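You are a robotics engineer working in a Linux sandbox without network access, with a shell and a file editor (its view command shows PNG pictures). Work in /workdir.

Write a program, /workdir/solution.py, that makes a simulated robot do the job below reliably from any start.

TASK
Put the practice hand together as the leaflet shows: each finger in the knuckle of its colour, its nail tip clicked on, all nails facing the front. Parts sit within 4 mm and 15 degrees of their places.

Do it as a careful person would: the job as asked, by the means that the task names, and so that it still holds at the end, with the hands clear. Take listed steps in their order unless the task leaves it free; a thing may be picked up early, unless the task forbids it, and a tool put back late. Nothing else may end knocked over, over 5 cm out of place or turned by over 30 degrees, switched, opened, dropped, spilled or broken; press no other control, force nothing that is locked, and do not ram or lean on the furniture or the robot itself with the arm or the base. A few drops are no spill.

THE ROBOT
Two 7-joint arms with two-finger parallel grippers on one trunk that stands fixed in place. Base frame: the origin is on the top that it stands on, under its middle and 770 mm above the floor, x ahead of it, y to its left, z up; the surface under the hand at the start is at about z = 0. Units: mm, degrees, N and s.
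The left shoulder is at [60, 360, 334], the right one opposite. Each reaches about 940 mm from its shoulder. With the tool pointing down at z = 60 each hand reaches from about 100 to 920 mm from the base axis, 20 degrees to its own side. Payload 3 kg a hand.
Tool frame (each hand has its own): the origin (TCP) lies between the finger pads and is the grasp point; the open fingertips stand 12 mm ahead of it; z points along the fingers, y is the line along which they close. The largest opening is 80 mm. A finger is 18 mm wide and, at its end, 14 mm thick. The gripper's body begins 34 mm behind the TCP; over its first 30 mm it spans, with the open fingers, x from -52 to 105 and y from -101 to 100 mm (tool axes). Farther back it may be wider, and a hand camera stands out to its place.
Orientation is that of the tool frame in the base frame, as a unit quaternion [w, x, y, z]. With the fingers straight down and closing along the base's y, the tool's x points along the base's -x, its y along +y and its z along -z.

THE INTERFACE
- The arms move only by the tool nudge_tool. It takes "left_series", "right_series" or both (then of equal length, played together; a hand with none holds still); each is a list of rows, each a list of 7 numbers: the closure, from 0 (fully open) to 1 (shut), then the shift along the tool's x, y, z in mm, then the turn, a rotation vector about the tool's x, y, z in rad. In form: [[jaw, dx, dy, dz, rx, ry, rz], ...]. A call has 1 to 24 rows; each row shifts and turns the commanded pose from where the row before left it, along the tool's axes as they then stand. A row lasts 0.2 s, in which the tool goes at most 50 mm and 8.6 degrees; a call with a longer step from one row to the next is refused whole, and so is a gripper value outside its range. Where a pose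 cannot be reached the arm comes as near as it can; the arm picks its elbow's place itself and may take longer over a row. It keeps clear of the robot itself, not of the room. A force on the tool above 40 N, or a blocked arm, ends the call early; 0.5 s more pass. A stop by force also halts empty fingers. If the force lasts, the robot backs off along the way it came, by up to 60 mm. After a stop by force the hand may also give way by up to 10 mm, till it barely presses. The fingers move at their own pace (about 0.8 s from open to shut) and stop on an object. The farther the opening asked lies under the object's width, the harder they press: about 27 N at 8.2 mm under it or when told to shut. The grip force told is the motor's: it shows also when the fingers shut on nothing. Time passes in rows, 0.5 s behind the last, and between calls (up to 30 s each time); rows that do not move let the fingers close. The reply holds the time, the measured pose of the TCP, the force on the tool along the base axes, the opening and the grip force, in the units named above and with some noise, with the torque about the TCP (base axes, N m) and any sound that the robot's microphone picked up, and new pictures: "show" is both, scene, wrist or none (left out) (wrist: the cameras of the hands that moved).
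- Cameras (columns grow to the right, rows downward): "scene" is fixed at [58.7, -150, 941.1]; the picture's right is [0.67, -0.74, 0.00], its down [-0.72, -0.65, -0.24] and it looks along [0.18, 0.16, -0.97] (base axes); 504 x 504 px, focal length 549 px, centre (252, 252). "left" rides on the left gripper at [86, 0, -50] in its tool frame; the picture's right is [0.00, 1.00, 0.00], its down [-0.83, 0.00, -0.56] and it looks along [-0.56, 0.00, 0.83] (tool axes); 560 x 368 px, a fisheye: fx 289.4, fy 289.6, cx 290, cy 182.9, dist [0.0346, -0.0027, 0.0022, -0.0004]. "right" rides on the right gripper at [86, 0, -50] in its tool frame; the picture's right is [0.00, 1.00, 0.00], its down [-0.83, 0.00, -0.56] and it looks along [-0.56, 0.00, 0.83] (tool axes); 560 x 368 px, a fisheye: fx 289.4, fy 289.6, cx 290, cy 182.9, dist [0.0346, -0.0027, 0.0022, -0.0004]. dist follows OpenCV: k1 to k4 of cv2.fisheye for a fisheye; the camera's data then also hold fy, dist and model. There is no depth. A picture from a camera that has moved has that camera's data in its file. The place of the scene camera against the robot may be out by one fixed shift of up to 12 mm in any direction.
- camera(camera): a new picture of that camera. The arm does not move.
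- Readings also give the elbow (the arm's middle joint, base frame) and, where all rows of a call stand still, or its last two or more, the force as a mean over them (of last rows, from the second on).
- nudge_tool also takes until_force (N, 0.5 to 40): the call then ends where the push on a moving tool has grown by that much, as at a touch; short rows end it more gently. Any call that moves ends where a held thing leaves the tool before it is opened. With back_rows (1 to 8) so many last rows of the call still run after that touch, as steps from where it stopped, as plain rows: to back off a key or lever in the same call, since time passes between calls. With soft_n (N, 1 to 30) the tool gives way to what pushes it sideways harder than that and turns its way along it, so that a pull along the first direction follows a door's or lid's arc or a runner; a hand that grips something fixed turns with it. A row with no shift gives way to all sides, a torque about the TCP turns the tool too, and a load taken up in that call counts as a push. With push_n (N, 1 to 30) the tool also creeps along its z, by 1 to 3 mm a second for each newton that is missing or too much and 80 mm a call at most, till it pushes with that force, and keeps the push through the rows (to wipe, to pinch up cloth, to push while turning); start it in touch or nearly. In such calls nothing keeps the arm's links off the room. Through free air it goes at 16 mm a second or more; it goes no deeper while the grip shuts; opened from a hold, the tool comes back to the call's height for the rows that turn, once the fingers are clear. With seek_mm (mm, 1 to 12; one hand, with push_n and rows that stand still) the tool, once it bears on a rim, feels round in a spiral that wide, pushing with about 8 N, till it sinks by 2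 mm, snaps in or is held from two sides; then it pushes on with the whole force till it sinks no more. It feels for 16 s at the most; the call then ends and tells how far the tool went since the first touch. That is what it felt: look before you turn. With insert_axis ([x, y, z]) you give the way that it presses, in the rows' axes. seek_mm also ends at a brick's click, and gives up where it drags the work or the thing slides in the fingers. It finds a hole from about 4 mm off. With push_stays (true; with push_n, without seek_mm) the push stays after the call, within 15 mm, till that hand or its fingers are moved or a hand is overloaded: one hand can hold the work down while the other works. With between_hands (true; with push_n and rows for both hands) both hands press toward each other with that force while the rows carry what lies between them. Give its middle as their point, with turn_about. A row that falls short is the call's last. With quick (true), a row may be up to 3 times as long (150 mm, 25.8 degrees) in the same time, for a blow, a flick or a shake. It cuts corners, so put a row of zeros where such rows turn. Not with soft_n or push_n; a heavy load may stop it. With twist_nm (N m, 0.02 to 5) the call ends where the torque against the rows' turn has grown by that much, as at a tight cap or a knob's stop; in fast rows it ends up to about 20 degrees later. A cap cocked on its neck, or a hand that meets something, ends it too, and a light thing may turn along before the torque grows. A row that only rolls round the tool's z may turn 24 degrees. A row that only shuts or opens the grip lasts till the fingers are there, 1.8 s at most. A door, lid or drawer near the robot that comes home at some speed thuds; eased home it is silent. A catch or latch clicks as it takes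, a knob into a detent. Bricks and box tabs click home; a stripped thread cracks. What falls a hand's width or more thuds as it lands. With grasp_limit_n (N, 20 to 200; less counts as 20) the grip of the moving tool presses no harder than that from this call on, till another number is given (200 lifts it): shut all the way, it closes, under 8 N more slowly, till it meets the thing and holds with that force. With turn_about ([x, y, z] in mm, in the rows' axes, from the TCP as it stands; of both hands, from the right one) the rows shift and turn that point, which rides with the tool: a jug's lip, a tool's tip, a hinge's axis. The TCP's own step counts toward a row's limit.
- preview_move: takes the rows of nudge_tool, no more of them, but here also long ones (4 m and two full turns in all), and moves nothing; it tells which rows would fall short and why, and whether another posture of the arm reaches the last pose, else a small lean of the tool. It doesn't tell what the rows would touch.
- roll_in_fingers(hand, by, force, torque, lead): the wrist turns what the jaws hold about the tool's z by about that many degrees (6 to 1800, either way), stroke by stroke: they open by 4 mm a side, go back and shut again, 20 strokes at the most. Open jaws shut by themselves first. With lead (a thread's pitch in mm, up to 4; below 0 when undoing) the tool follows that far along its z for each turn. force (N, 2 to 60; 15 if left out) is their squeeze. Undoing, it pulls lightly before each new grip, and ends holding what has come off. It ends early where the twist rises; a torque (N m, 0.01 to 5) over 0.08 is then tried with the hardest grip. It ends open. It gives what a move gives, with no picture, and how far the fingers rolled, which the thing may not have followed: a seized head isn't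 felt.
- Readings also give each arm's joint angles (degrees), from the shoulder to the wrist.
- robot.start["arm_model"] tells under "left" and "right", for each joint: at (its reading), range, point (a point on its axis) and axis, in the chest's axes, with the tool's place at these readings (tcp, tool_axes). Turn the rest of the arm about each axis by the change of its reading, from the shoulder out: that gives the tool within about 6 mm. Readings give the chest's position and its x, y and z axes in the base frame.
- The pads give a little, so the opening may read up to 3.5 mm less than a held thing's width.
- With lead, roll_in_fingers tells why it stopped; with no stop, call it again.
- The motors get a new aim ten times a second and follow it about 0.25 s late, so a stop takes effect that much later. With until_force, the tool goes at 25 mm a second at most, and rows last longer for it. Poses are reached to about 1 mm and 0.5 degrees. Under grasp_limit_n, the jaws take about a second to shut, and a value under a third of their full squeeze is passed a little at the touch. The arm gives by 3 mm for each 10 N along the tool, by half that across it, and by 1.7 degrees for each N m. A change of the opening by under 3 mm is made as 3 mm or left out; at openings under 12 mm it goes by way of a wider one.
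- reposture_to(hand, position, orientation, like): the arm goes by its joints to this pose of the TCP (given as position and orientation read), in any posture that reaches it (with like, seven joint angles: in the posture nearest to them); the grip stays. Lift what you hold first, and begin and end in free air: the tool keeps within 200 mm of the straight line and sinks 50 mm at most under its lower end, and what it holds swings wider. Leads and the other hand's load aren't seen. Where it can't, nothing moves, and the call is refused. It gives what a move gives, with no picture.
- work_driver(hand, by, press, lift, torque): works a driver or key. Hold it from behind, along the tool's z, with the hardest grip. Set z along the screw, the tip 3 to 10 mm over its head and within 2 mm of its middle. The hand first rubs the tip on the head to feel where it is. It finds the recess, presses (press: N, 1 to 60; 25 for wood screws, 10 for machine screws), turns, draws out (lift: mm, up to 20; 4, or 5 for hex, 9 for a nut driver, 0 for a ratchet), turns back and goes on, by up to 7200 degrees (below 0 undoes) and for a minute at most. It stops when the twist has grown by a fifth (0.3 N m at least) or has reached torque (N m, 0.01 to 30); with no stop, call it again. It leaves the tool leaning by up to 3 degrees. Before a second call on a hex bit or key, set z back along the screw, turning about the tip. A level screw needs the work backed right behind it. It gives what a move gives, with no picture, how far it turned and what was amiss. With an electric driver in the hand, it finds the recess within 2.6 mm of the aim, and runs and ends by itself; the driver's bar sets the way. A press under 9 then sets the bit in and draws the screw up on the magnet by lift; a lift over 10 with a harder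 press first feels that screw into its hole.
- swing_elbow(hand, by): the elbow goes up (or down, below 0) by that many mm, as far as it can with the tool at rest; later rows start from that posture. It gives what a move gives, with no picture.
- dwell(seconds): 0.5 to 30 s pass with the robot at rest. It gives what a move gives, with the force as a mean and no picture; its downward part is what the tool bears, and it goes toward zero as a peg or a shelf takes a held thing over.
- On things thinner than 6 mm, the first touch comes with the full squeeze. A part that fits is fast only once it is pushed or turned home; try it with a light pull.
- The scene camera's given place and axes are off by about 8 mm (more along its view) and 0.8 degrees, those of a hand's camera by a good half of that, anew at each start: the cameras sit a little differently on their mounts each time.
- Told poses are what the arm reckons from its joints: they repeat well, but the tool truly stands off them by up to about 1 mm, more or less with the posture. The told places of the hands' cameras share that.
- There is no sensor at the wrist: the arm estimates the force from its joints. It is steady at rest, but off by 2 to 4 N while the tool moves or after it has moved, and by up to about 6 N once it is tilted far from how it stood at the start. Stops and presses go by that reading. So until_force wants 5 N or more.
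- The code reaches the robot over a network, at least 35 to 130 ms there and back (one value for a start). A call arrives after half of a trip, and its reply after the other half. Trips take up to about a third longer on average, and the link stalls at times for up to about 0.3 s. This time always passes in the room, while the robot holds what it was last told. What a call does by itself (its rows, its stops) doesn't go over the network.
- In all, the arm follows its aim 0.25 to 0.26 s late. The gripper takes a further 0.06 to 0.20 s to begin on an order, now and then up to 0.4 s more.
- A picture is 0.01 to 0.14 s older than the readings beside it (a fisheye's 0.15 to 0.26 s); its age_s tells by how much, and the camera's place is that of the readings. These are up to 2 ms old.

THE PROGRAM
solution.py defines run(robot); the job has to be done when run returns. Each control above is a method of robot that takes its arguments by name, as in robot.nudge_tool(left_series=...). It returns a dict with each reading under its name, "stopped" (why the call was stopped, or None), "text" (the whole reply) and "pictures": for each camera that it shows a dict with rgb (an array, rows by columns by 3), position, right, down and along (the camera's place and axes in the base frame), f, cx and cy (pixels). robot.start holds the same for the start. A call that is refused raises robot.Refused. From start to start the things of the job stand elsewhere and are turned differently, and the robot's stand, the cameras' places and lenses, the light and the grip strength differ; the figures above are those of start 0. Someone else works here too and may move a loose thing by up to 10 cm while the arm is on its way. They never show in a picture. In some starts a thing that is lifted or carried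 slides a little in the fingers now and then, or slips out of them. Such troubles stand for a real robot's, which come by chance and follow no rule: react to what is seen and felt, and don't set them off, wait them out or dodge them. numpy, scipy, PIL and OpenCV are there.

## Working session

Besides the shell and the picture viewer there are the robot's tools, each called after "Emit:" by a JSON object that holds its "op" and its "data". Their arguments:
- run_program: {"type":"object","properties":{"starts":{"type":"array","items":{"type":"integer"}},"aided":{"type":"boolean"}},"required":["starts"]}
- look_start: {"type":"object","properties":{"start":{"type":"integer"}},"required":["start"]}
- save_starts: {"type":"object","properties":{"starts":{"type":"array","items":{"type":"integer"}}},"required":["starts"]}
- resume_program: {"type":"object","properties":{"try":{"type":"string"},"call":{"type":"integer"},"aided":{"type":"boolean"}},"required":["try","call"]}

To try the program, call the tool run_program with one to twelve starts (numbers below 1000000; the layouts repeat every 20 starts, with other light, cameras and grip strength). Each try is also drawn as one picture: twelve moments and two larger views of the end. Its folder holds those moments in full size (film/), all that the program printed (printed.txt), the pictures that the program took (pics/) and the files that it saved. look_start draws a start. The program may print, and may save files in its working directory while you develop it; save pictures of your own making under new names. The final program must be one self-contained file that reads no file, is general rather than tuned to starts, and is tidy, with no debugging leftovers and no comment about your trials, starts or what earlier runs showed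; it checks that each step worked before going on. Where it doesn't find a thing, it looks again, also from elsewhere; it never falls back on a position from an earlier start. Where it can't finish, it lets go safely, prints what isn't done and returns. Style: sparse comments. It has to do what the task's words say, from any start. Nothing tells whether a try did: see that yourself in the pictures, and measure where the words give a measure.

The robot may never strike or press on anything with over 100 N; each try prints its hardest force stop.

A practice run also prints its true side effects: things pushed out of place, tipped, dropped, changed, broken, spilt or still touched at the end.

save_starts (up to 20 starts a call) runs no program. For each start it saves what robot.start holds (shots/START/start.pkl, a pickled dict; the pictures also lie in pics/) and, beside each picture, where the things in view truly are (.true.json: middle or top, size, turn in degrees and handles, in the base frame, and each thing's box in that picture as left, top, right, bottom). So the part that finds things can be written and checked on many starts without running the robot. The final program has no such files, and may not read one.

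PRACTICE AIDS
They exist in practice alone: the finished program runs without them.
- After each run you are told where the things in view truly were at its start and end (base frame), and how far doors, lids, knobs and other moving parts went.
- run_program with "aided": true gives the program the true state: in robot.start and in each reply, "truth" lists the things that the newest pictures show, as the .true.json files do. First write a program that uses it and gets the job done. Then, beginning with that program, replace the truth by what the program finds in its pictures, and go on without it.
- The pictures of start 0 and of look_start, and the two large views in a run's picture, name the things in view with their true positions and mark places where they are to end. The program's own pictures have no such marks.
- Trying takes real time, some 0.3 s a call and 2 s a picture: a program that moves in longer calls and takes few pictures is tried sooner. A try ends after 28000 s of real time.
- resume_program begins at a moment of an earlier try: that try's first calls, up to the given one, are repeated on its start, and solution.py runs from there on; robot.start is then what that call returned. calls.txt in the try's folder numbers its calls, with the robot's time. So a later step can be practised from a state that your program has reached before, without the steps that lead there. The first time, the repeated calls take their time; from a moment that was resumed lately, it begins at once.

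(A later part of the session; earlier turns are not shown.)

```bash
cd /workdir && cat src/a_math.py src/b_shapes.py
```

```text
import copy
import functools
import itertools
from collections import namedtuple

import cv2
import numpy as np
from scipy.linalg import block_diag
from scipy.spatial import ConvexHull, cKDTree
from scipy.spatial.transform import Rotation

X, Y, Z = np.eye(3)


def unit(v):
    v = np.asarray(v, float)
    return v / np.linalg.norm(v, axis=-1, keepdims=True)


def norm(v):
    return float(np.linalg.norm(v))


def rotation(vector):
    return cv2.Rodrigues(np.asarray(vector, float))[0]


def turns(axis, angles):
    k = np.cross(np.eye(3), axis)
    return np.eye(3) + np.sin(angles)[:, None, None] * k + (1 - np.cos(angles))[:, None, None] * (k @ k)


class Pose:
    """A rigid transform; `a @ b` chains two, `a(points)` moves points."""

    def __init__(self, p=(0, 0, 0), R=np.eye(3)):
        self.p, self.R = np.array(p, float), np.array(R, float)

    def __matmul__(self, other):
        return Pose(self.R @ other.p + self.p, self.R @ other.R)

    def __call__(self, points):
        return np.asarray(points, float) @ self.R.T + self.p

    @property
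    def inv(self):
        return Pose(-self.R.T @ self.p, self.R.T)

    @property
    def rotvec(self):
        return Rotation.from_matrix(self.R).as_rotvec()

    @property
    def angle(self):
        return np.degrees(np.arccos(np.clip((np.trace(self.R) - 1) / 2, -1, 1)))

    def nudged(self, step):
        return self @ Pose(step[:3], rotation(step[3:]))

    def step_to(self, other):
        d = self.inv @ other
        return np.r_[d.p, d.rotvec]


def shift(x=0, y=0, z=0):
    return Pose((x, y, z))


def turn(axis, degrees):
    return Pose(R=rotation(np.radians(degrees) * axis))


# Shapes. A part's z runs from its foot to its top and its nail faces -y.

WOOD, SKIN, WHITE, DARK, RED, YELLOW, GREEN, BLUE, PURPLE, OTHER = range(10)
Digit = namedtuple("Digit", "name colour radius length tip_radius knuckle_radius x z fan")
DIGITS = [
    Digit("middle", GREEN, 9.2, 57.0, 8.75, 10.35, -11.0, 131.0, 0),
    Digit("ring", BLUE, 8.8, 51.0, 8.35, 9.95, 14.0, 128.0, 6),
    Digit("index", YELLOW, 9.0, 47.0, 8.6, 10.2, -35.8, 127.0, -8),
    Digit("little", PURPLE, 8.2, 35.0, 7.8, 9.4, 38.0, 119.0, 14),
    Digit("thumb", RED, 10.1, 25.0, 9.5, 11.3, -63.6, 90.0, -33),
]
ROOT_PEG, TOP_PEG, TIP_BODY, HAND_BASE = 13.9, 8.1, 27.3, 14.0
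SIDES = unit([v for v in itertools.product(range(-3, 4), repeat=3) if max(map(abs, v)) == 3])


def box(x, y, z):
    return np.array(list(itertools.product(x, y, z)), float)


def lathe(profile, sides=24):
    a = np.arange(sides) * 2 * np.pi / sides
    grow = 2 / (1 + np.cos(np.pi / sides))
    return np.array([(grow * r * np.cos(b), grow * r * np.sin(b), z) for z, r in profile for b in a])


def end_face(label, z, place=Pose()):
    return Piece(label, place(box((-99, 99), (-99, 99), (z - 0.01, z + 0.01))))


def bounding_sphere(points):
    centre = (points.max(0) + points.min(0)) / 2
    return centre, np.linalg.norm(points - centre, axis=1).max()


def keyed(radius, heights):
    """A prism with a flat at the back: the shape of pegs and sockets."""
    return np.array([(radius * np.cos(a), radius * np.sin(a), z)
                     for a in np.radians(range(150, 391, 40)) for z in heights])


class Piece:
    """A convex solid of one material. Marks are solids that paint the surface within them."""

    def __init__(self, label, corners, marks=(), exact=True, faceted=False):
        self.hull = ConvexHull(corners)
        self.label, self.marks, self.exact, self.faceted = label, marks, exact, faceted
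        self.corners = self.hull.points[self.hull.vertices]
        planes = self.hull.equations
        self.planes = planes[np.unique(planes.round(4), axis=0, return_index=True)[1]].astype(np.float32)
        self.centre, self.radius = bounding_sphere(self.corners)

    def gap(self, points):
        return (points.astype(np.float32) @ self.planes[:, :3].T + self.planes[:, 3]).max(1)

    def paint(self, points):
        """For each point the number of the mark on it, 0 for none."""
        found = np.zeros(len(points), int)
        for number, mark in enumerate(self.marks, 1):
            found[mark.gap(points) < 0] = number
        return found

    def patch(self, points):
        """For each point the number of the facet or mark that it lies on."""
        return (points @ self.planes[:, :3].T + self.planes[:, 3]).argmax(1) if self.faceted else self.paint(points)

    def hit(self, origin, rays):
        """The distance along each ray to the piece, inf for a miss."""
        distance = np.full(len(rays), np.inf)
        c = self.centre - origin
        near = np.flatnonzero(c @ c - (rays @ c) ** 2 < self.radius ** 2)
        inside = -(self.planes[:, :3] @ origin + self.planes[:, 3]).astype(np.float32)
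        if len(near) and (inside < 0).any():
            inverse = self.planes[:, :3] / (inside[:, None] + 1e-9) @ rays[near].astype(np.float32).T
            enter, leave = inverse[inside < 0].min(0), inverse[inside >= 0].max(0)
            ok = (enter > 0) & (enter > leave)
            distance[near[ok]] = 1 / enter[ok]
        return distance

    def sample(self, spacing):
        """Points spread evenly over the surface, with their normals and labels."""
        tri = self.hull.points[self.hull.simplices]
        area = np.linalg.norm(np.cross(tri[:, 1] - tri[:, 0], tri[:, 2] - tri[:, 0]), axis=1) / 2
        k = np.arange(int(area.sum() / spacing ** 2)) + 0.5
        face = np.searchsorted(np.cumsum(area), k * spacing ** 2)
        u, v = np.sqrt(k * 0.7548777 % 1), k * 0.5698403 % 1
        points = np.einsum("nk,nkj->nj", np.c_[1 - u, u * v, u - u * v], tri[face])
        labels = np.array([piece.label for piece in (self, *self.marks)])
        return points, self.hull.equations[face, :3], labels[self.paint(points)]


class Shape:
    def __init__(self, pieces, spacing):
        self.pieces, self.spacing = pieces, spacing
        self.corners = np.vstack([p.corners for p in pieces])
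        self.centre, self.radius = bounding_sphere(self.corners)
        points, normals, labels = map(np.concatenate, zip(*(p.sample(spacing) for p in pieces)))
        order = cKDTree(points, leafsize=1).indices  # so that every n-th point is an even sample, too
        outside = order[self.gap(points + 0.1 * normals)[order] > 0]
        self.points, self.normals, self.labels = points[outside], normals[outside], labels[outside]
        self.probes = np.vstack([self.points] + [p.corners[::1 + len(p.corners) // 40] for p in pieces])

    def gap(self, points):
        return np.min([p.gap(points) for p in self.pieces], axis=0)

    def tree(self):
        return cKDTree(self.probes)

    def shown(self):
        """The area that each surface point shows from each of the SIDES."""
        areas = []
        for side in SIDES:
            eye = self.centre + (150 + 2 * self.radius) * side
            rays, distance = unit(self.points - eye), np.linalg.norm(self.points - eye, axis=1)
            seen = np.min([p.hit(eye, rays) for p in self.pieces], axis=0) > distance - 0.5
            areas.append(seen * np.maximum(0, -(rays * self.normals).sum(1)) * self.spacing ** 2)
        return np.array(areas, np.float32)


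class Thing:
    def __init__(self, name, shape, pose=None):
        self.name, self.shape, self.pose = name, shape, pose

    def at(self, pose):
        other = copy.copy(self)
        other.pose = pose
        return other

    def portion(self, first, end):
        return Thing(self.name, Shape(self.shape.pieces[first:end], 4), self.pose)

    @property
    def centre(self):
        return self.pose(self.shape.centre)

    def gap(self, other, limit=40.0):
        """The free distance to another thing, as far as it is under the limit."""
        if norm(self.centre - other.centre) > self.shape.radius + other.shape.radius + limit:
            return limit
        for a, b in ((self, other), (other, self)):
            points = (a.pose.inv @ b.pose)(b.shape.probes)
            low, high = a.shape.corners.min(0) - limit, a.shape.corners.max(0) + limit
            points = points[((points > low) & (points < high)).all(1)]
            if len(points):
                limit = min(limit, float(a.shape.gap(points).min()))
        return limit


class Part(Thing):
    """A finger or a nail tip."""

    def __init__(self, digit, is_tip):
        shape = tip_shape(digit) if is_tip else finger_shape(digit)
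        super().__init__(digit.name + (" nail tip" if is_tip else " finger"), shape)
        self.digit, self.is_tip = digit, is_tip
        self.radius = digit.tip_radius if is_tip else digit.radius
        self.length = TIP_BODY if is_tip else digit.length
        self.deep_hold, self.top_hold = 17 if is_tip else digit.length - 6, max(24.5, self.length - 4)
        self.travel = TOP_PEG if is_tip else ROOT_PEG
        self.seat = knuckle(digit) @ shift(z=digit.length if is_tip else 0)
        self.seated = False

    @property
    def standing(self):
        return self.pose.R[2, 2] > 0.7


def knuckle(digit):
    return shift(digit.x, 0, digit.z) @ turn(Y, digit.fan)


def finger_shape(digit):
    r, length = digit.radius, digit.length
    body = lathe([(0, r - 1), (1, r + 0.2), (0.55 * length, r + 0.4), (length - 1.1, r - 0.4), (length, r - 1.5)])
    return Shape([
        Piece(SKIN, body),
        Piece(digit.colour, lathe([(1.4, r + 0.32), (5.3, r + 0.32)])),
        Piece(WHITE, keyed(4.45, (length, length + TOP_PEG)), faceted=True),
        Piece(WHITE, keyed(5.8, (-ROOT_PEG, 0)), faceted=True),
    ], 2.5)


def tip_shape(digit):
    r, k = digit.tip_radius, digit.tip_radius / 8.5
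    sections = [(9, 3.7, 0.7, -0.1), (11, 6.85, 0.9, 2), (18, 7.6, 0.9, 3.1), (26, 7.4, 0.9, 3),
                (33, 5.55, 0.8, 1.4), (36.3, 2.85, 0.5, 0.7), (38.2, 0.8, 0.1, 0.2)]
    nail = [(half * k * s, -r - ridge + (ridge + edge * k) * s * s, z)
            for z, half, ridge, edge in sections for s in np.linspace(-1, 1, 7)]
    body = lathe([(0, r + 0.15), (14, r + 0.26), (22, r - 0.47 * k), (TIP_BODY, r - 3.3 * k)])
    hole = Piece(DARK, keyed(4.7, (-1, 0.1)))
    return Shape([Piece(SKIN, body, [hole, end_face(SKIN, TIP_BODY)]), Piece(digit.colour, nail)], 2.5)


def hand_shape():
    def palm(rings):
        return Piece(SKIN, np.vstack([lathe([(z, 1)]) * (a, b, 1) for z, a, b in rings]), exact=False)

    foot = np.vstack([box((-74.7, 74.7), (-54.7, 54.7), (1.2, 12.8)), box((-73.5, 73.5), (-53.5, 53.5), (0, HAND_BASE))])
    pieces = [Piece(DARK, foot),
              palm([(HAND_BASE, 31, 20), (36, 30, 18)]),
              palm([(36, 30, 18), (62, 44, 17), (88, 47, 15), (98, 44, 13)])]
    for digit in DIGITS:
        place, r = knuckle(digit), digit.knuckle_radius
        hole = Piece(DARK, place(keyed(5.92, (-0.1, 1))))
        pieces.append(Piece(SKIN, place(lathe([(-32, r), (-8, r)])), exact=False))
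        pieces.append(Piece(SKIN, place(lathe([(-8, r), (0, r)])), [end_face(SKIN, 0, place), hole]))
        pieces.append(Piece(digit.colour, place(lathe([(-4.75, r + 0.18), (-0.85, r + 0.18)]))))
    return Shape(pieces, 4)


def plate_shape(height):
    return Shape([Piece(DARK, box((-85, 85), (-65, 65), (0, height)), [end_face(DARK, height)])], 8)


def leaflet_shape():
    side = [(0, 0), (134, 265), (193, 0)]
    dark_print = Piece(DARK, box((42, 182), (0, 60), (13, 108)))
    return Shape([Piece(OTHER, [(x, y, z) for x in (-210, 210) for y, z in side], [dark_print])], 15)


@functools.lru_cache(None)
def gripper_shape(opening):
    half = opening / 2
    pieces = [Piece(OTHER, np.vstack([box((-x, x), (-y, y), (z,)) for x, y, z in
                                    ((14, 98, -33), (25, 103, -70), (32, 103, -112))])),
              Piece(OTHER, box((-53, -25), (-19, 19), (-86, -44)))]
    camera = [(73, -59), (90, -46), (112, -74), (93, -90), (25, -102), (25, -85)]
    pieces.append(Piece(OTHER, [(x, y, z) for x, z in camera for y in (-15, 15)]))
    for s in (-1, 1):
        pieces.append(Piece(OTHER, box((-9.5, 9.5), (s * half, s * (half + 14.5)), (-8.5, 11.5))))
        pieces.append(Piece(OTHER, np.vstack([box((-10, 10), (s * (half + 8), s * (half + 16)), (-7,)),
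                                            box((-12, 12), (s * (half + 13), s * (half + 29)), (-34, -24))])))
    return Shape(pieces, 8)
```

```bash
cd /workdir && cat src/c_vision.py src/c_zsearch.py
```

```text
# Pictures, and fitting shapes to their edges.

OPPONENT = np.array([[0.5, 0.5, 0.5], [1.8, -1.8, 0], [0.8, 0.8, -1.6]], np.float32)
Outline = namedtuple("Outline", "pixels normals points")

# Colours as pinkness, warmth and lightness against the table's wood: label, mean, spread.
TONES = [
    (WOOD, (0.03, 0.09, -0.25), (0.05, 0.09, 0.22)), (WOOD, (-0.02, 0, 0), (0.04, 0.08, 0.12)),
    (WOOD, (0.08, -0.05, -0.05), (0.035, 0.08, 0.16)),
    (WOOD, (0.06, -0.22, 0.12), (0.04, 0.1, 0.13)), (SKIN, (0.21, -0.14, -0.44), (0.05, 0.12, 0.28)),
    (SKIN, (0.17, -0.22, -0.08), (0.04, 0.07, 0.15)), (SKIN, (0.15, -0.37, 0.22), (0.04, 0.08, 0.13)),
    (WHITE, (0.15, -0.53, 0.08), (0.04, 0.07, 0.2)), (WHITE, (0.13, -0.64, 0.44), (0.04, 0.08, 0.15)),
    (DARK, (0.2, -0.54, -1.2), (0.08, 0.22, 0.35)), (DARK, (0.17, -0.77, -0.64), (0.05, 0.1, 0.18)),
    (RED, (1.4, 0.85, -1.2), (0.45, 0.3, 0.4)), (RED, (0.6, 0.2, -0.65), (0.2, 0.24, 0.45)),
    (YELLOW, (-1.1, 1, -0.6), (0.3, 0.3, 0.3)), (YELLOW, (-0.4, 0.2, -0.35), (0.2, 0.24, 0.35)),
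    (GREEN, (-1, -0.4, -1), (0.5, 0.25, 0.35)), (GREEN, (-0.3, -0.35, -0.5), (0.2, 0.15, 0.4)),
    (BLUE, (0.85, -1.6, -1.1), (0.22, 0.45, 0.35)), (BLUE, (0.52, -0.85, -0.6), (0.14, 0.2, 0.45)),
    (BLUE, (0.62, -0.55, -0.95), (0.15, 0.22, 0.3)), (PURPLE, (1.6, -0.8, -1), (0.5, 0.18, 0.35)),
    (PURPLE, (0.75, -0.52, -0.6), (0.22, 0.14, 0.45)),
]
TONE_LOW, TONE_STEP, TONE_CELLS = np.array([-1.2, -1.8, -1.8]), np.array([0.02, 0.04, 0.1]), (140, 72, 26)


@functools.lru_cache(None)
def chances():
    """For each label, how likely a pixel in each cell of colour belongs to it."""
    cells = (TONE_LOW + TONE_STEP * np.indices(TONE_CELLS).reshape(3, -1).T).astype(np.float32)
    table = np.zeros((OTHER + 1, len(cells)), np.float32)
    for label, mean, spread in TONES:
        table[label] += (1 + (((cells - mean) / spread) ** 2).sum(1) / 8) ** -5.5 / np.prod(spread)
    table /= table.sum(0)
    table[OTHER] = 1 - table[WOOD]
    table[SKIN] += 0.7 * table[WHITE]
    return table


def picture_axes(picture):
    return Rotation.from_matrix(np.array([picture["right"], picture["down"], picture["along"]]).T).as_matrix()


class Camera:
    """A wrist camera; its pose is its place on the gripper."""

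    def __init__(self, picture, tool):
        self.pose = self.told = tool.inv @ Pose(picture["position"], picture_axes(picture))
        self.size = np.array(picture["rgb"].shape[1::-1])
        self.focal = np.array([picture["f"], picture["fy"]], np.float32)
        self.centre = np.array([picture["cx"], picture["cy"]], np.float32)
        self.lens = np.array([*picture["dist"][::-1], 1], np.float32)
        self.wood = []

    def bent(self, angle):
        return angle * np.polyval(self.lens, angle * angle)

    def pixels(self, x, y, z):
        r = np.sqrt(x * x + y * y) + 1e-6
        scale = self.bent(np.minimum(np.arctan2(r, z), 1.6)) / r
        return x * scale * self.focal[0] + self.centre[0], y * scale * self.focal[1] + self.centre[1]

    def cells(self, rgb):
        """The colour cell of each pixel."""
        r, g, b = np.log(cv2.GaussianBlur(rgb.astype(np.float32), (0, 0), 0.6) + 12).transpose(2, 0, 1)
        tones = np.stack([r + b - 2 * g, r - b, (r + g + b) / 3], -1)
        some = tones[::4, ::4].reshape(-1, 3)
        wood = some[(some[:, 1] > 0.35) & (some[:, 0] < 0)]
        usual = np.median(wood if len(wood) > len(some) / 10 else some, axis=0)
        if len(wood) > len(some) / 4:
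            self.wood.append(usual[:2].copy())
        if self.wood:
            usual[:2] = np.median(self.wood, axis=0)
        index = np.rint((tones - usual - TONE_LOW) / TONE_STEP).astype(int)
        return np.ravel_multi_index(index.transpose(2, 0, 1), TONE_CELLS, mode="clip").astype(np.int32)

    def rays(self, pixels):
        flat, angles = (pixels - self.centre) / self.focal, np.linspace(0, 1.6, 400)
        r = np.linalg.norm(flat, axis=1) + 1e-9
        angle = np.interp(r, self.bent(angles), angles)
        return np.c_[flat * (np.sin(angle) / r)[:, None], np.cos(angle)]


class View:
    """A picture; its pose is that of the tool which took it."""

    def __init__(self, picture, arm):
        self.camera, self.rgb = arm.camera, picture["rgb"]
        self.cells = self.camera.cells(self.rgb)
        self.pose = self.told = Pose(arm.pose.p, picture_axes(picture) @ arm.camera.told.R.T)
        self.carried = arm.tools(self.pose)
        self.contrast = self.rgb.astype(np.float32) @ OPPONENT.T

    @property
    def eye(self):
        return self.pose @ self.camera.pose

    def project(self, points):
        return np.stack(self.camera.pixels(*self.eye.inv(points).T), -1)

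    def rays(self, pixels):
        return self.camera.rays(pixels) @ self.eye.R.T

    def cast(self, pieces, pixels):
        """For each pixel the nearest of the placed pieces (-1 for none), the mark on it and its distance."""
        eye, rays = self.eye.p, self.rays(pixels)
        first, mark, depth = np.full(len(rays), -1), np.zeros(len(rays), int), np.full(len(rays), 5000.0)
        for i, (piece, pose) in enumerate(pieces):
            origin, local = (eye - pose.p) @ pose.R, rays @ pose.R
            distance = piece.hit(origin, local)
            nearer = np.flatnonzero(distance < depth)
            first[nearer], depth[nearer] = i, distance[nearer]
            mark[nearer] = piece.patch(origin + local[nearer] * distance[nearer, None])
        return first, mark, depth

    def in_the_way(self, thing, others):
        """The pieces of other things that may hide some of a thing."""
        eye = self.eye.p
        axis, distance = unit(thing.centre - eye), norm(thing.centre - eye)
        found = []
        for other in [*others, *(t for t in self.carried if t.name != thing.name)]:
            for piece in other.shape.pieces:
                offset = other.pose(piece.centre) - eye
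                along = offset @ axis
                reach = piece.radius + 1.3 * thing.shape.radius * max(0, along + piece.radius) / distance
                if along - piece.radius < distance + thing.shape.radius and norm(offset - along * axis) < reach:
                    found.append((piece, other.pose))
        return found

    def outline(self, thing, others):
        """The edges that a thing should show: their pixels, their normals and their points on the thing."""
        pieces = [(piece, thing.pose) for piece in thing.shape.pieces]
        exact = np.array([piece.exact for piece, _ in pieces])
        corners = self.project(thing.pose(np.vstack([piece.corners for piece, _ in pieces if piece.exact])))
        low, high = np.maximum(corners.min(0) - 4, 6), np.minimum(corners.max(0) + 4, self.camera.size - 6)
        if (high - low < 8).any():
            return None
        pieces += self.in_the_way(thing, others)
        exact = np.r_[exact, np.zeros(len(pieces) + 1 - len(exact), bool)]

        def regions(pixels):
            first, mark, depth = self.cast(pieces, pixels)
            return np.where(exact[first], 1 + 16 * first + mark, 0), depth - 1.5 * ~exact[first]

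        step = np.clip(np.sqrt(np.prod(high - low)) / 70, 1.2, 3)
        grid = np.stack(np.meshgrid(*(np.arange(a, b, step) for a, b in zip(low, high))), -1)
        region = regions(grid.reshape(-1, 2))[0].reshape(grid.shape[:2])
        across, down = region[:, 1:] != region[:, :-1], region[1:] != region[:-1]
        a, b = np.r_[grid[:, :-1][across], grid[:-1][down]], np.r_[grid[:, 1:][across], grid[1:][down]]
        if len(a) < 10:
            return None
        region_a = np.r_[region[:, :-1][across], region[:-1][down]]
        for _ in range(4):
            middle = (a + b) / 2
            same = (regions(middle)[0] == region_a)[:, None]
            a, b = np.where(same, middle, a), np.where(same, b, middle)
        sides, depths = (found.reshape(2, -1) for found in regions(np.r_[a, b]))
        pixels = (a + b) / 2
        keys = np.c_[pixels, 100 * np.sort(sides.T)]
        spacing, near = cKDTree(keys).query(keys, 5)
        local = pixels[near] - pixels[near].mean(1, keepdims=True)
        spread, axes = np.linalg.eigh(local.transpose(0, 2, 1) @ local)
        keep = (spread[:, 0] < 0.03 * spread[:, 1]) & (spacing[:, -1] < 4 * step)
        keep &= np.choose(depths.argmin(0), sides) > 0
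        points = self.eye.p + self.rays(pixels) * depths.min(0)[:, None]
        return Outline(pixels[keep], axes[keep, :, 0], thing.pose.inv(points[keep])) if keep.any() else None

    def slopes(self, pixels, normals, reach):
        """The contrast across each edge at half-pixel steps within reach."""
        steps = np.arange(-reach - 1, reach + 1.1, 0.5)
        line = pixels[:, None] + normals[:, None] * steps[:, None]
        along = (normals[:, ::-1] * (1, -1))[:, None]
        profile = sum(cv2.remap(self.contrast, (line + k * along).astype(np.float32), None, cv2.INTER_CUBIC)
                      for k in (-1, 0, 1)) / 3
        return np.linalg.norm(profile[:, 4:] - profile[:, :-4], axis=-1)

    def edges(self, pixels, normals, reach):
        """How far along each normal the picture has its edge, and how much that edge counts."""
        slopes = self.slopes(pixels, normals, reach)
        peak = slopes[:, 1:-1].argmax(1) + 1
        before, top, after = np.take_along_axis(slopes, peak[:, None] + (-1, 0, 1), 1).T
        offset = (peak + 0.5 * (before - after) / np.minimum(before - 2 * top + after, -1e-6)) / 2 - reach
        weight = (top >= np.maximum(before, after)) * np.clip((top - 8) / 30, 0, 1)
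        return np.where(weight > 0, offset, 0), weight


def leeway(shifts, degrees, frame=Pose()):
    """How firmly a guessed pose holds, given how far it may be off along and about the axes of a frame on it."""
    spread = np.r_[np.broadcast_to(shifts, 3), np.radians(np.broadcast_to(degrees, 3))]
    change = np.kron(np.eye(2), frame.R.T)
    change[:3, 3:] = frame.R.T @ np.cross(frame.p, np.eye(3))
    return change.T @ np.diag(spread ** -2.0) @ change


def refine(free, views, others, reaches):
    """Fits poses to the edges in the views, searching as many pixels far as each of the reaches says.

    `free` maps things, cameras and views to their leeway. Returns the share of the edges that were met.
    """
    things = [item for item in free if isinstance(item, Thing)]
    anchors = [getattr(item, "told", item.pose) for item in free]
    firmness = block_diag(*free.values())
    met = 0.0
    for reach in reaches:
        rows, offsets, weights = [], [], []
        for view, thing in itertools.product(views, things):
            outline = view.outline(thing, [t for t in (*things, *others) if t is not thing])
            if outline is None:
                continue
            points = thing.pose(outline.points)
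            slope = np.stack([((view.project(points + 0.2 * axis) - view.project(points - 0.2 * axis))
                               * outline.normals).sum(1) / 0.4 for axis in (X, Y, Z)], 1)
            moved = {thing: (1, thing.pose), view.camera: (-1, view.eye), view: (-1, view.pose)}
            row = np.zeros((len(points), len(free), 6))
            for i, item in enumerate(free):
                if item in moved:
                    sign, frame = moved[item]
                    row[:, i] = sign * np.c_[slope @ frame.R, np.cross(points - frame.p, slope) @ frame.R]
            offset, weight = view.edges(outline.pixels, outline.normals, reach)
            rows.append(row.reshape(len(points), -1)), offsets.append(offset), weights.append(weight)
        if not rows:
            return 0.0
        rows, offsets, weights = map(np.concatenate, (rows, offsets, weights))
        pull = firmness @ np.concatenate([item.pose.step_to(anchor) for item, anchor in zip(free, anchors)])
        step = np.zeros(rows.shape[1])
        for scale in np.geomspace(reach, max(reach / 5, 0.6), 6):
            weighted = rows.T * (weights / 4 / (1 + ((offsets - rows @ step) / scale) ** 2) ** 2)
            step = np.linalg.solve(weighted @ rows + firmness, weighted @ offsets + pull)
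        for item, change in zip(free, step.reshape(-1, 6)):
            item.pose = item.pose.nudged(change)
        met = np.mean((weights > 0) * np.exp(-(offsets - rows @ step) ** 2))
    return met


def refine_best(guesses, free, views, others, reaches):
    """Refines from each guess, a dict of poses, and keeps the result that meets most edges."""
    before, results = {item: item.pose for item in free}, []
    for guess in guesses:
        for item, pose in {**before, **guess}.items():
            item.pose = pose
        results.append((refine(free, views, others, reaches), {item: item.pose for item in free}))
    met, poses = max(results, key=lambda result: result[0])
    for item, pose in poses.items():
        item.pose = pose
    return met


def read_turn(finger, spread, views, others):
    """Fits a finger of unknown turn: first its body, then its keyed top peg. Tells how distinct the turn is."""
    def contrast(pose):
        outlines = [(view, view.outline(peg.at(pose), others)) for view in views]
        slopes = [view.slopes(o.pixels, o.normals, 1)[:, 2] for view, o in outlines if o]
        return np.log(8 + np.concatenate(slopes)).mean() if slopes else 0

    body, peg = finger.portion(0, 2), finger.portion(2, 3)
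    for reach in (6, 3, 2):
        refine({body: spread}, views, [*others, finger.portion(2, 4).at(body.pose)], [reach])
    found = []
    for pose in sorted((body.pose @ turn(Z, a) for a in range(0, 360, 15)), key=contrast, reverse=True):
        if len(found) < 3 and all((pose.inv @ other).angle > 40 for other in found):
            peg.pose = pose
            refine({peg: leeway((0.5, 0.5, 0.3), (0.1, 0.1, 15))}, views, others, (2, 2, 1.5, 1.5))
            found.append(peg.pose)
    best, second = sorted(found, key=contrast, reverse=True)[:2]
    finger.pose = Pose(body.pose.p, best.R)
    return contrast(best) - contrast(second)


# Searching the pictures for things, by the colours that their shapes would show.

Match = namedtuple("Match", "score shares thing")
REWARD = np.array([2, 2, 3, 2, 3, 3, 3, 3, 3, 2], np.float32)
WORK_AREA = np.stack(np.meshgrid(np.arange(90, 560, 3.0), np.arange(-480, 481, 3.0)), -1)


class Sight:
    """A view, less what known things hide in it."""

    def __init__(self, view, things):
        self.view, self.eye = view, view.eye
        grid = np.stack(np.meshgrid(*(np.arange(1.5, n, 4) for n in view.camera.size)), -1)
        pieces = [(piece, t.pose) for t in (*things, *view.carried) for piece in t.shape.pieces]
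        self.depth = view.cast(pieces, grid.reshape(-1, 2))[2].reshape(grid.shape[:2]).astype(np.float32) + 2
        self.depth[[0, -1]] = self.depth[:, [0, -1]] = 0

    def read(self, x, y, z):
        """The colour cells at points in the camera's frame, and whether the points are in sight."""
        u, v = (np.clip(w + 0.5, 0, n - 1).astype(np.int32)
                for w, n in zip(self.view.camera.pixels(x, y, z), self.view.camera.size))
        return self.view.cells[v, u], x * x + y * y + z * z < self.depth[v // 4, u // 4] ** 2


def coverage(shape, R, p, sights, stride=1):
    """For many poses and each label: the area that shows that colour, and the area that should."""
    points, labels = shape.points[::stride].T.astype(np.float32), shape.labels[::stride]
    hits, areas = np.zeros((2, len(p), len(labels)), np.float32)
    for sight in sights:
        eye = np.einsum("nji,nj->ni", R, sight.eye.p - p) - shape.centre
        turned = (sight.eye.R.T @ R).astype(np.float32).transpose(1, 0, 2)
        cells, seen = sight.read(*(turned @ points + sight.eye.inv(p).T.astype(np.float32)[..., None]))
        nearness = (300 / np.linalg.norm(eye, axis=1, keepdims=True).clip(shape.radius * 3)) ** 2
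        area = shape.shown[(eye @ SIDES.T).argmax(1), ::stride] * seen * nearness.astype(np.float32)
        hits, areas = hits + area * chances()[labels, cells], areas + area
    return [stride * a @ np.eye(OTHER + 1, dtype=np.float32)[labels] for a in (hits, areas)]


def agreement(shape, R, p, sights, stride=1):
    """For many poses: a score, and for each label the share of its area that shows that colour."""
    hits, areas = coverage(shape, R, p, sights, stride)
    score = hits @ REWARD - areas.sum(1)
    coloured = (hits[:, RED:OTHER].sum(1) + 1) / (areas[:, RED:OTHER].sum(1) + 1)
    return score - 0.7 * areas.sum(1) * np.maximum(0, 1 - coloured / 0.25), hits / (areas + 20)


def stacked(poses):
    return np.array([pose.R for pose in poses]), np.array([pose.p for pose in poses])


def polished(thing, R, p, sights, jitter):
    """Improves each pose by trying small changes: shifts, turns about the vertical and about its own z."""
    shape, random, tries = thing.shape, np.random.default_rng(0), 24
    for scale in np.geomspace(1, 0.15, 10):
        change = random.normal(size=(len(p), tries, 5)) * jitter * scale
        change[:, 0] = 0
        change = change.reshape(-1, 5)
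        centres = np.repeat(p + R @ shape.centre, tries, 0) + change[:, :3]
        R = turns(Z, np.radians(change[:, 3])) @ np.repeat(R, tries, 0) @ turns(Z, np.radians(change[:, 4]))
        p = centres - R @ shape.centre
        best = agreement(shape, R, p, sights, 2)[0].reshape(-1, tries).argmax(1) + np.arange(0, len(p), tries)
        R, p = R[best], p[best]
    return [Match(score, shares, thing.at(Pose(*pose)))
            for score, shares, *pose in zip(*agreement(shape, R, p, sights), p, R)]


def search(thing, groups, sights, jitter, keep):
    """Polishes the best pose from each of the most promising groups of poses; best first."""
    found = []
    for R, p in groups:
        scores, shares = agreement(thing.shape, R, p, sights, 5)
        best = scores.argmax()
        found.append((shares[best].sum() + shares[best, SKIN], R[best], p[best]))
    found = sorted(found, key=lambda f: -f[0])[:keep]
    if not found:
        return []
    matches = polished(thing, np.array([f[1] for f in found]), np.array([f[2] for f in found]), sights, jitter)
    return sorted(matches, key=lambda m: -m.score)


def spots(sights, labels, height, size):
    """Places at a height where a patch of that size has these labels in all pictures; most distinct first."""
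    points = np.c_[WORK_AREA.reshape(-1, 2), np.full(WORK_AREA.size // 2, height)]
    chance = chances()[labels].sum(0)
    total, count = np.zeros((2, len(points)))
    for sight in sights:
        cells, seen = sight.read(*sight.eye.inv(points).T.astype(np.float32))
        total, count = total + seen * chance[cells], count + seen
    mean = (total / (count + 0.3)).reshape(WORK_AREA.shape[:2])
    mean = cv2.GaussianBlur(mean, (0, 0), size / 12) - 0.5 * cv2.GaussianBlur(mean, (0, 0), size / 2.5)
    peaks = (mean == cv2.dilate(mean, np.ones((size // 3 | 1,) * 2))) & (mean > 0.25)
    return points[peaks.ravel()][np.argsort(-mean[peaks])]


def around(radius):
    return [shift()] + [turn(Z, a) @ shift(radius) @ turn(Z, -a) for a in range(0, 360, 60)]


def stances(part, in_block):
    """The ways a part may stand, and lie, at the origin."""
    foot = 0 if part.is_tip or in_block else ROOT_PEG
    yaws, rolls = (range(0, 360, 30), (0, 60, 90, 120, 180, 240, 270, 300)) if part.is_tip else ([0], [0])
    standing = [spot @ shift(z=foot) @ turn(Z, yaw) for spot in around(3.5) for yaw in yaws]
    lying = [shift(z=part.radius + 0.3) @ turn(Z, heading) @ turn(Y, 90) @ turn(Z, roll) @ shift(z=-f * part.length)
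             for heading in range(0, 360, 20) for roll in rolls for f in (0.3, 0.5, 0.7)]
    return stacked(standing), stacked(lying)


def assign(matches):
    """The poses of the best matches by name, at most one for a place."""
    def within(a, b):
        return a.shape.gap(a.pose.inv([b.centre]))[0] < 2

    taken = {}
    for _, _, thing in sorted(matches, key=lambda m: -m.score):
        if thing.name not in taken and not any(within(thing, t) or within(t, thing) for t in taken.values()):
            taken[thing.name] = thing
    return {name: thing.pose for name, thing in taken.items()}


def find_bases(things, views):
    sights = [Sight(view, []) for view in views]
    R, p = stacked([spot @ turn(Z, yaw) for spot in around(14) for yaw in range(0, 360, 12)])
    groups = [(R, p + spot * (1, 1, 0)) for spot in spots(sights, [DARK, SKIN], 15, 100)[:7]]
    matches = [match for thing in things for match in search(thing, groups, sights, (6, 6, 0, 6, 0), 4)]
    return assign([match for match in matches if match.shares[DARK] > 0.55])


def find_leaflet(leaflet, views, others):
    """Tells the leaflet by the lower part of its print and the table before it."""
    sheet = [(x, y, z) for x in (-210, 210) for y, z in ((0, 0), (60, 119), (9, 0))]
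    foot = Thing(leaflet.name, Shape([Piece(OTHER, sheet, leaflet.shape.pieces[0].marks),
                                      Piece(WOOD, box((-210, 210), (-40, 0), (0, 0.5)))], 15))
    groups = [stacked([shift(x, y) @ turn(Z, yaw) for x in range(340, 700, 15) for y in range(-320, 321, 25)])
              for yaw in range(-130, -49, 8)]
    matches = search(foot, groups, [Sight(view, others) for view in views], (12, 30, 0, 6, 0), 4)
    return assign([match for match in matches if min(match.shares[[DARK, OTHER]]) > 0.4])


def find_parts(parts, views, others, bases):
    """Looks for loose parts on the table and on the bases."""
    def beyond(base, points):
        return base.shape.pieces[0].gap(base.pose.inv(points * (1, 1, 0) + 6 * Z))

    sights = [Sight(view, others) for view in views]
    places = []
    for base, height in [(None, 9), (None, 27)] + [(base, 9) for base in bases]:
        top = base.shape.pieces[0].corners[:, 2].max() if base else 0
        found = spots(sights, [SKIN, RED, YELLOW, GREEN, BLUE, PURPLE], top + height, 16)
        there = beyond(base, found) < 6 if base else np.min([beyond(b, found) for b in bases], axis=0) > -4
        places += [(np.r_[spot[:2], top], int(top > HAND_BASE)) for spot in found[there][:20]]
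    matches = []
    for part in parts:
        ways = [stances(part, False), stances(part, True)]
        groups = [(R, p + spot) for spot, in_block in places for R, p in ways[in_block]]
        matches += [match for match in search(part, groups, sights, (2.5, 2.5, 0.7, 10, 15), 7)
                    if match.shares[SKIN] > 0.5 and match.shares[part.digit.colour] > 0.08
                    and all(base.shape.gap(base.pose.inv([match.thing.centre]))[0] > 3 for base in bases)]
    return assign(matches)
```

```bash
cd /workdir && cat src/d_arm.py src/e_room.py
```

```text
# Arms: kinematics and moves.

DOWN = turn(Y, 180)
JOINT_MARGIN = np.radians([8, 6, 8, 5, 10, 8, 10])
LINK_RADII = np.array([74, 70, 66, 66, 66, 66, 66, 64, 64, 64, 64, 62, 55, 50, 56, 58, 55, 55, 62.0])
TRUNK_LINKS = 6


class Trouble(Exception):
    """A step did not go as planned."""


class Chain:
    """The joints of one arm. Postures come in rows, many at a time."""

    def __init__(self, start, side):
        model = start["arm_model"][side]
        chest = Pose(start["chest position"], np.array(start["chest axes"]).T)
        self.zero, self.limits = np.radians(model["at"]), np.radians(model["range"])
        self.points, self.axes = chest(model["point"]), unit(model["axis"]) @ chest.R.T
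        self.tool = chest @ Pose(model["tcp"], Rotation.from_matrix(np.array(model["tool_axes"]).T).as_matrix())
        self.shoulder = self.points[1]

    def forward(self, q):
        R, t = np.tile(np.eye(3), (len(q), 1, 1)), np.zeros((len(q), 3))
        points, axes = [], []
        for i in range(7):
            points.append(R @ self.points[i] + t)
            axes.append(R @ self.axes[i])
            R = R @ turns(self.axes[i], q[:, i] - self.zero[i])
            t = points[-1] - R @ self.points[i]
        return R @ self.tool.p + t, R @ self.tool.R, np.stack(points, 1), np.stack(axes, 1)

    def pose(self, q):
        p, R, _, _ = self.forward(q[None])
        return Pose(p[0], R[0])

    def converge(self, pose, q, rounds, elbow=None):
        """Damped least squares from the postures q; tells which of them arrive."""
        q = q.copy()
        for _ in range(rounds):
            p, R, points, axes = self.forward(q)
            error = np.c_[(pose.p - p) / 300, Rotation.from_matrix(pose.R @ R.transpose(0, 2, 1)).as_rotvec()]
            J = np.concatenate([np.cross(axes, p[:, None] - points) / 300, axes], axis=2)
            arrived = np.linalg.norm(error, axis=1) < 2e-3
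            if elbow is not None:
                pull = np.cross(axes, points[:, 3:4] - points) * (np.arange(7) < 3)[:, None]
                J, error = np.concatenate([J, pull / 2000], axis=2), np.c_[error, (elbow - points[:, 3]) / 2000]
            elif arrived.all():
                break
            step = np.linalg.solve(J @ J.transpose(0, 2, 1) + 2e-4 * np.eye(7), J @ error[..., None])[..., 0]
            q += step / np.maximum(1, np.abs(step).max(1, keepdims=True) / 0.4)
            q[:, :6] = np.clip(q[:, :6], self.limits[:6, 0], self.limits[:6, 1])
        return q, arrived

    def slack(self, q):
        return (np.minimum(q - self.limits[:, 0], self.limits[:, 1] - q) - JOINT_MARGIN).min(-1)

    def postures(self, pose):
        """Postures that reach the pose, each with a measure of its awkwardness, best first."""
        reach = pose((0, 0, -207)) - self.shoulder
        side = unit(np.cross(Z, reach))
        up = unit(np.cross(reach, side))
        swing, twist = np.radians(list(itertools.product((0, -20, 20, -40, 40, -60, 60), (0, -100, 100)))).T
        elbow = self.shoulder + 0.4 * reach + 300 * (np.outer(np.cos(swing), up) + np.outer(np.sin(swing), side))
        q = np.tile([np.arctan2(reach[1], reach[0]) * self.axes[0, 2], -0.3, 0, 2.1, 0, 1.1, 0], (len(swing), 1))
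        q[:, 4] = twist
        q, arrived = self.converge(pose, self.converge(pose, q, 22, elbow)[0], 8)
        middle = self.limits[6].mean()
        q[:, 6] = (q[:, 6] - middle + np.pi) % (2 * np.pi) - np.pi + middle
        cost = np.abs(swing) + 0.3 * np.abs(q[:, 2]) + 0.3 * np.abs(q[:, 4]) + 4 * np.maximum(0, 0.2 - self.slack(q))
        found = []
        for i in np.argsort(cost):
            if arrived[i] and self.slack(q[i]) > 0 and all(np.abs(q[i] - other).max() > 0.1 for _, other in found):
                found.append((cost[i], q[i]))
        return found

    def follow(self, q, poses):
        """The postures that straight moves through the poses lead to, or None."""
        path, least = [], min(0, self.slack(q)) - 0.02
        for pose in poses:
            q, arrived = self.converge(pose, q.reshape(1, 7), 8)
            if not arrived[0] or self.slack(q[0]) < least:
                return None
            path.append(q[0])
        return path

    def spheres(self, q):
        """The middles of spheres, with LINK_RADII, that cover the links."""
        p, R, points, axes = (a[0] for a in self.forward(q[None]))
        shoulder, upper, elbow, wrist = points[1:5]
        along = axes[4] * np.sign(axes[4] @ (wrist - elbow))
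        inward = axes[5] * -np.sign(shoulder[1])
        return np.array(
            [shoulder - h * Z for h in (305, 260, 190, 110)]
            + [shoulder + s * axes[1] for s in (-58, 58)]
            + [shoulder + f * (upper - shoulder) for f in (0.4, 0.75)]
            + [elbow + s * axes[3] for s in (-55, 55)]
            + [wrist - d * along + s * inward for d, s in ((370, 0), (270, 0), (180, 45), (90, 75), (0, 75), (0, 0))]
            + [p - d * R[:, 2] for d in (240, 190, 140)])


def backed(pose, distance):
    return pose @ shift(z=-distance)


def between(a, b, step=25.0, degrees=8.0):
    """Poses along the straight move from a to b, ending with b."""
    d = a.step_to(b)
    n = int(np.ceil(max(1e-6, norm(d[:3]) / step, np.degrees(norm(d[3:])) / degrees)))
    return [a.nudged(d * k / n) for k in range(1, n + 1)]


class Arm:
    def __init__(self, robot, side):
        self.robot, self.side = robot, side
        self.chain = Chain(robot.start, side)
        self.load = self.hold = self.first_hold = None
        self.read(robot.start)
        self.aim, self.jaw = self.pose, 1 - self.opening / 80
        self.camera = Camera(robot.start["pictures"][side], self.pose)

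    def read(self, reply):
        w, x, y, z = reply[self.side + "_orientation"]
        self.pose = Pose(reply[self.side + "_position"], Rotation.from_quat([x, y, z, w]).as_matrix())
        self.q = np.radians(reply[self.side + "_joint angles"])
        self.opening = reply[self.side + "_opening"]
        self.force = np.array(reply[self.side + "_force"])
        self.stopped, self.text = reply["stopped"], reply["text"]
        if self.load and (self.opening < self.load.radius or "left the tool" in str(self.stopped)):
            lost, self.load, self.aim = self.load, None, self.pose
            lost.pose = None
            raise Trouble(f"the {lost.name} slipped out")

    @property
    def overhang(self):
        return self.hold(self.load.shape.corners)[:, 2].max() if self.load else 0

    def gripper(self, pose=None, opening=None):
        return Thing("gripper", gripper_shape(round(self.opening if opening is None else opening)), pose or self.pose)

    def tools(self, pose):
        """The gripper and its load, at a pose."""
        return [self.gripper(pose)] + ([self.load.at(pose @ self.hold)] if self.load else [])

    def call(self, control, **arguments):
        try:
            self.read(control(**arguments))
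        except self.robot.Refused as refusal:
            raise Trouble(f"the {self.side} arm cannot move so: {refusal}")

    def play(self, rows, **options):
        rows = [[float(np.clip(self.jaw, 0, 1)), *map(float, row)] for row in rows]
        self.call(self.robot.nudge_tool, **{self.side + "_series": rows}, **options)

    def line(self, goal, step=45.0, settle=1, **options):
        """Moves straight to the goal; tells whether it got there without a stop."""
        poses = [self.aim] + between(self.aim, goal, step) + [goal] * settle
        for i in range(0, len(poses) - 1, 24):
            leg = poses[i:i + 25]
            self.play([a.step_to(b) for a, b in zip(leg, leg[1:])], **options)
            if "lies on the row's line" in self.text:
                way = unit(goal.p - leg[0].p)
                self.aim = Pose(leg[0].p + way * (way @ (self.pose.p - leg[0].p)), goal.R)
                return False
            if self.stopped or "out of reach" in self.text:
                self.aim = self.pose
                return False
            self.aim = leg[-1]
        return True

    def go(self, goal, step=45.0, **options):
        if not self.line(goal, step, **options):
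            raise Trouble(f"the {self.side} arm was stopped: {self.stopped or 'out of reach'}")

    def line_up(self, goal, distances, point):
        """Nears the goal along its z, taking out the sideways miss of a point of the tool. Returns the aim."""
        aim = goal
        for distance in distances:
            self.go(backed(aim, distance), 5, settle=0, until_force=15)
            aim = aim @ Pose(0.5 * (point - (goal.inv @ self.pose)(point)) * (1, 1, 0))
            dbg('  step', self.pose.step_to(goal) * (1, 1, 1, 57, 57, 57), (point - (goal.inv @ self.pose)(point))[:2])
        return aim

    def swing(self, q, goal):
        x, y, z, w = Rotation.from_matrix(goal.R).as_quat().tolist()
        self.call(self.robot.reposture_to, hand=self.side, position=goal.p.tolist(), orientation=[w, x, y, z],
                  like=np.degrees(q).tolist())
        self.aim = self.pose if self.stopped else goal
        if self.stopped:
            raise Trouble(f"the {self.side} arm was stopped: {self.stopped}")

    def jaws(self, opening):
        self.jaw = 1 - opening / 80
        self.play(np.zeros((2, 6)))

    def look(self):
        self.play(np.zeros((1, 6)))
        return View(self.robot.camera(camera=self.side)["pictures"][self.side], self)



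# The room: what stands where, and safe ways through it.

Route = namedtuple("Route", "cost arm q poses last_q")
REST = np.radians([30, -28, -50, 106, 0, 85, -30])
LINK_ROOM, TOOL_ROOM = 25, 10


class Room:
    def __init__(self, robot):
        self.arms = [Arm(robot, "left"), Arm(robot, "right")]
        self.hand = Thing("practice hand", hand_shape())
        self.block = Thing("finger block", plate_shape(20))
        self.board = Thing("nail tip board", plate_shape(12))
        self.leaflet = Thing("leaflet", leaflet_shape())
        self.bases = [self.hand, self.block, self.board]
        self.fingers = [Part(digit, False) for digit in DIGITS]
        self.tips = [Part(digit, True) for digit in DIGITS]
        self.parts = self.fingers + self.tips
        self.unseen = {thing: Thing(thing.name, Shape([Piece(OTHER, box(x, y, (0, 265)))], 40), Pose())
                       for thing, x, y in ((self.hand, (190, 420), (-170, 170)),
                                           (self.leaflet, (420, 800), (-420, 420)))}
        self.posts = np.array([(5, 0, 50, 70), (40, 0, 120, 35)] + [(12 - 0.18 * z, 0, z, 25) for z in range(130, 900, 30)])

    def other(self, arm):
        return self.arms[arm is self.arms[0]]

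    def things(self, *but):
        """All that is known to stand in the room."""
        but += tuple(arm.load for arm in self.arms)
        return [t for t in (*self.bases, self.leaflet, *self.parts) if t.pose is not None and t not in but]

    def obstacles(self, *but):
        """The known things, and the spaces where tall things that are not found yet may stand."""
        return self.things(*but) + [space for t, space in self.unseen.items() if t.pose is None and t not in but]

    def room_gap(self, tools, things, limit=40.0):
        """The free distance from grippers and parts to the table and the things."""
        for tool in tools:
            limit = min(limit, tool.pose(tool.shape.corners)[:, 2].min())
            for thing in things:
                limit = thing.gap(tool, limit) if limit > 0 else limit
        return limit

    def arm_gap(self, arm, q, other_q):
        """How much more room than it needs an arm in a posture has to the robot itself and the large things."""
        other = self.other(arm)
        mine, theirs = arm.chain.spheres(q), other.chain.spheres(other_q)
        moving, radii = mine[TRUNK_LINKS:], LINK_RADII[TRUNK_LINKS:]
        balls = np.vstack([np.c_[theirs, LINK_RADII], self.posts])
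        gaps = [(np.linalg.norm(moving[:, None] - balls[:, :3], axis=2) - radii[:, None] - balls[:, 3]).min()
                - LINK_ROOM + TOOL_ROOM, (moving[:, 2] - radii).min()]
        balls = np.vstack([balls, np.c_[mine, LINK_RADII][:TRUNK_LINKS + 2]])
        gripper = arm.gripper(arm.chain.pose(q), 40)
        local = gripper.pose.inv(balls[:, :3])
        gaps.append((gripper.shape.tree.query(local)[0] - balls[:, 3]).min())
        for thing in [other.gripper(other.chain.pose(other_q), 40)] + self.obstacles(self.block, self.board, *self.parts):
            gaps.append((thing.shape.gap(thing.pose.inv(moving)) - radii).min())
        return min(gaps) - TOOL_ROOM

    def route(self, arm, poses, other_q=REST):
        """The best posture from which the arm can pass through the poses, given the other arm's posture."""
        way = [p for a, b in zip(poses[::-1], poses[-2::-1]) for p in between(a, b, 50, 15)]
        best = None
        for cost, q in arm.chain.postures(poses[-1])[:8]:
            if best and best.cost < cost:
                break
            gap = self.arm_gap(arm, q, other_q)
            path = arm.chain.follow(q, way) if gap > 0 else None
            if path is not None:
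                gap = min([gap] + [self.arm_gap(arm, step, other_q) for step in path[::-2]])
                cost += max(0, 1 - gap / 25)
                if gap > 0 and (not best or cost < best.cost):
                    best = Route(cost, arm, ([q] + path)[-1], poses, q)
        return best

    def raised(self, pose, below, way=Z):
        """The pose moved one way till the gripper, and what hangs below it, clear all that stands on the table."""
        tops = [t.pose(t.shape.corners)[:, 2].max() for t in self.obstacles(self.leaflet)]
        lowest = min(pose(gripper_shape(40).corners)[:, 2].min(), pose((0, 0, below))[2])
        return Pose(pose.p + way / way[2] * max(0, max(tops) + 30 - lowest), pose.R)

    def is_clear(self, arm, postures, margin, goal_checked=True):
        """Tells whether a way has the margin, or at least what its start and a checked goal have."""
        def gaps(q):
            tools = arm.tools(arm.chain.pose(q))
            return np.array([self.arm_gap(arm, q, other.q), self.room_gap(tools, things, margin) - margin])

        other = self.other(arm)
        things = self.obstacles() + other.tools(other.pose)
        least = np.minimum(0, np.minimum(gaps(arm.q), gaps(postures[-1]) if goal_checked else 0)) - 1
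        return all((gaps(q) >= least).all() for q in postures)

    def travel(self, route):
        """Brings the arm to the first pose of a route, in the route's posture."""
        arm, goal = route.arm, route.poses[0]
        path = arm.chain.follow(arm.q, between(arm.aim, goal, 20, 5))
        if path and np.abs(path[-1] - route.q).max() < 0.15 and self.is_clear(arm, path, 28):
            return arm.go(goal)
        self.rise(arm)
        for q in self.joint_path(arm, route.q):
            arm.swing(q, goal if q is route.q else arm.chain.pose(q))

    def rise(self, arm):
        """Lifts the tool over all that stands on the table, as far as the arm has room."""
        for pose in between(arm.aim, self.raised(arm.aim, arm.overhang), 30)[::-1]:
            path = arm.chain.follow(arm.q, between(arm.aim, pose))
            if norm(pose.p - arm.aim.p) > 5 and path and self.is_clear(arm, path, 10, goal_checked=False):
                return arm.go(pose, settle=0)

    def joint_path(self, arm, goal):
        def steps(a, b, size):
            return np.linspace(a, b, 2 + int(np.abs((b - a) * (1, 1, 1, 1, 0.6, 0.6, 0.4)).max() / size))[1:]

        def higher(q, height):
            pose = arm.chain.pose(q)
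            return arm.chain.converge(Pose(pose.p + height * Z, pose.R), q[None], 12)[0][0]

        middle = (arm.q + goal) / 2
        detours = ([], [higher(middle, 70)], [higher(arm.q, 70), higher(goal, 70)],
                   [higher(arm.q, 150), higher(middle, 200), higher(goal, 150)], [higher(arm.q, 100), REST],
                   [higher(arm.q, 100), REST, higher(goal, 150)])
        for detour in detours:
            legs = list(zip([arm.q] + detour, detour + [goal]))
            if self.is_clear(arm, [q for a, b in legs for q in steps(a, b, 0.05)], 20):
                return [q for a, b in legs for q in steps(a, b, 0.7)][:-1] + [goal]
        raise Trouble(f"the {arm.side} arm finds no clear way")

    def park(self, arm):
        if np.abs(arm.q - REST).max() > 0.2:
            self.travel(Route(0, arm, REST, [arm.chain.pose(REST)], REST))

    def park_both(self):
        for arm in self.arms:
            try:
                self.park(arm)
            except Trouble as trouble:
                print(trouble)

    def take_over(self, route):
        """Parks the other arm and travels."""
        self.park(self.other(route.arm))
        self.travel(route)
```

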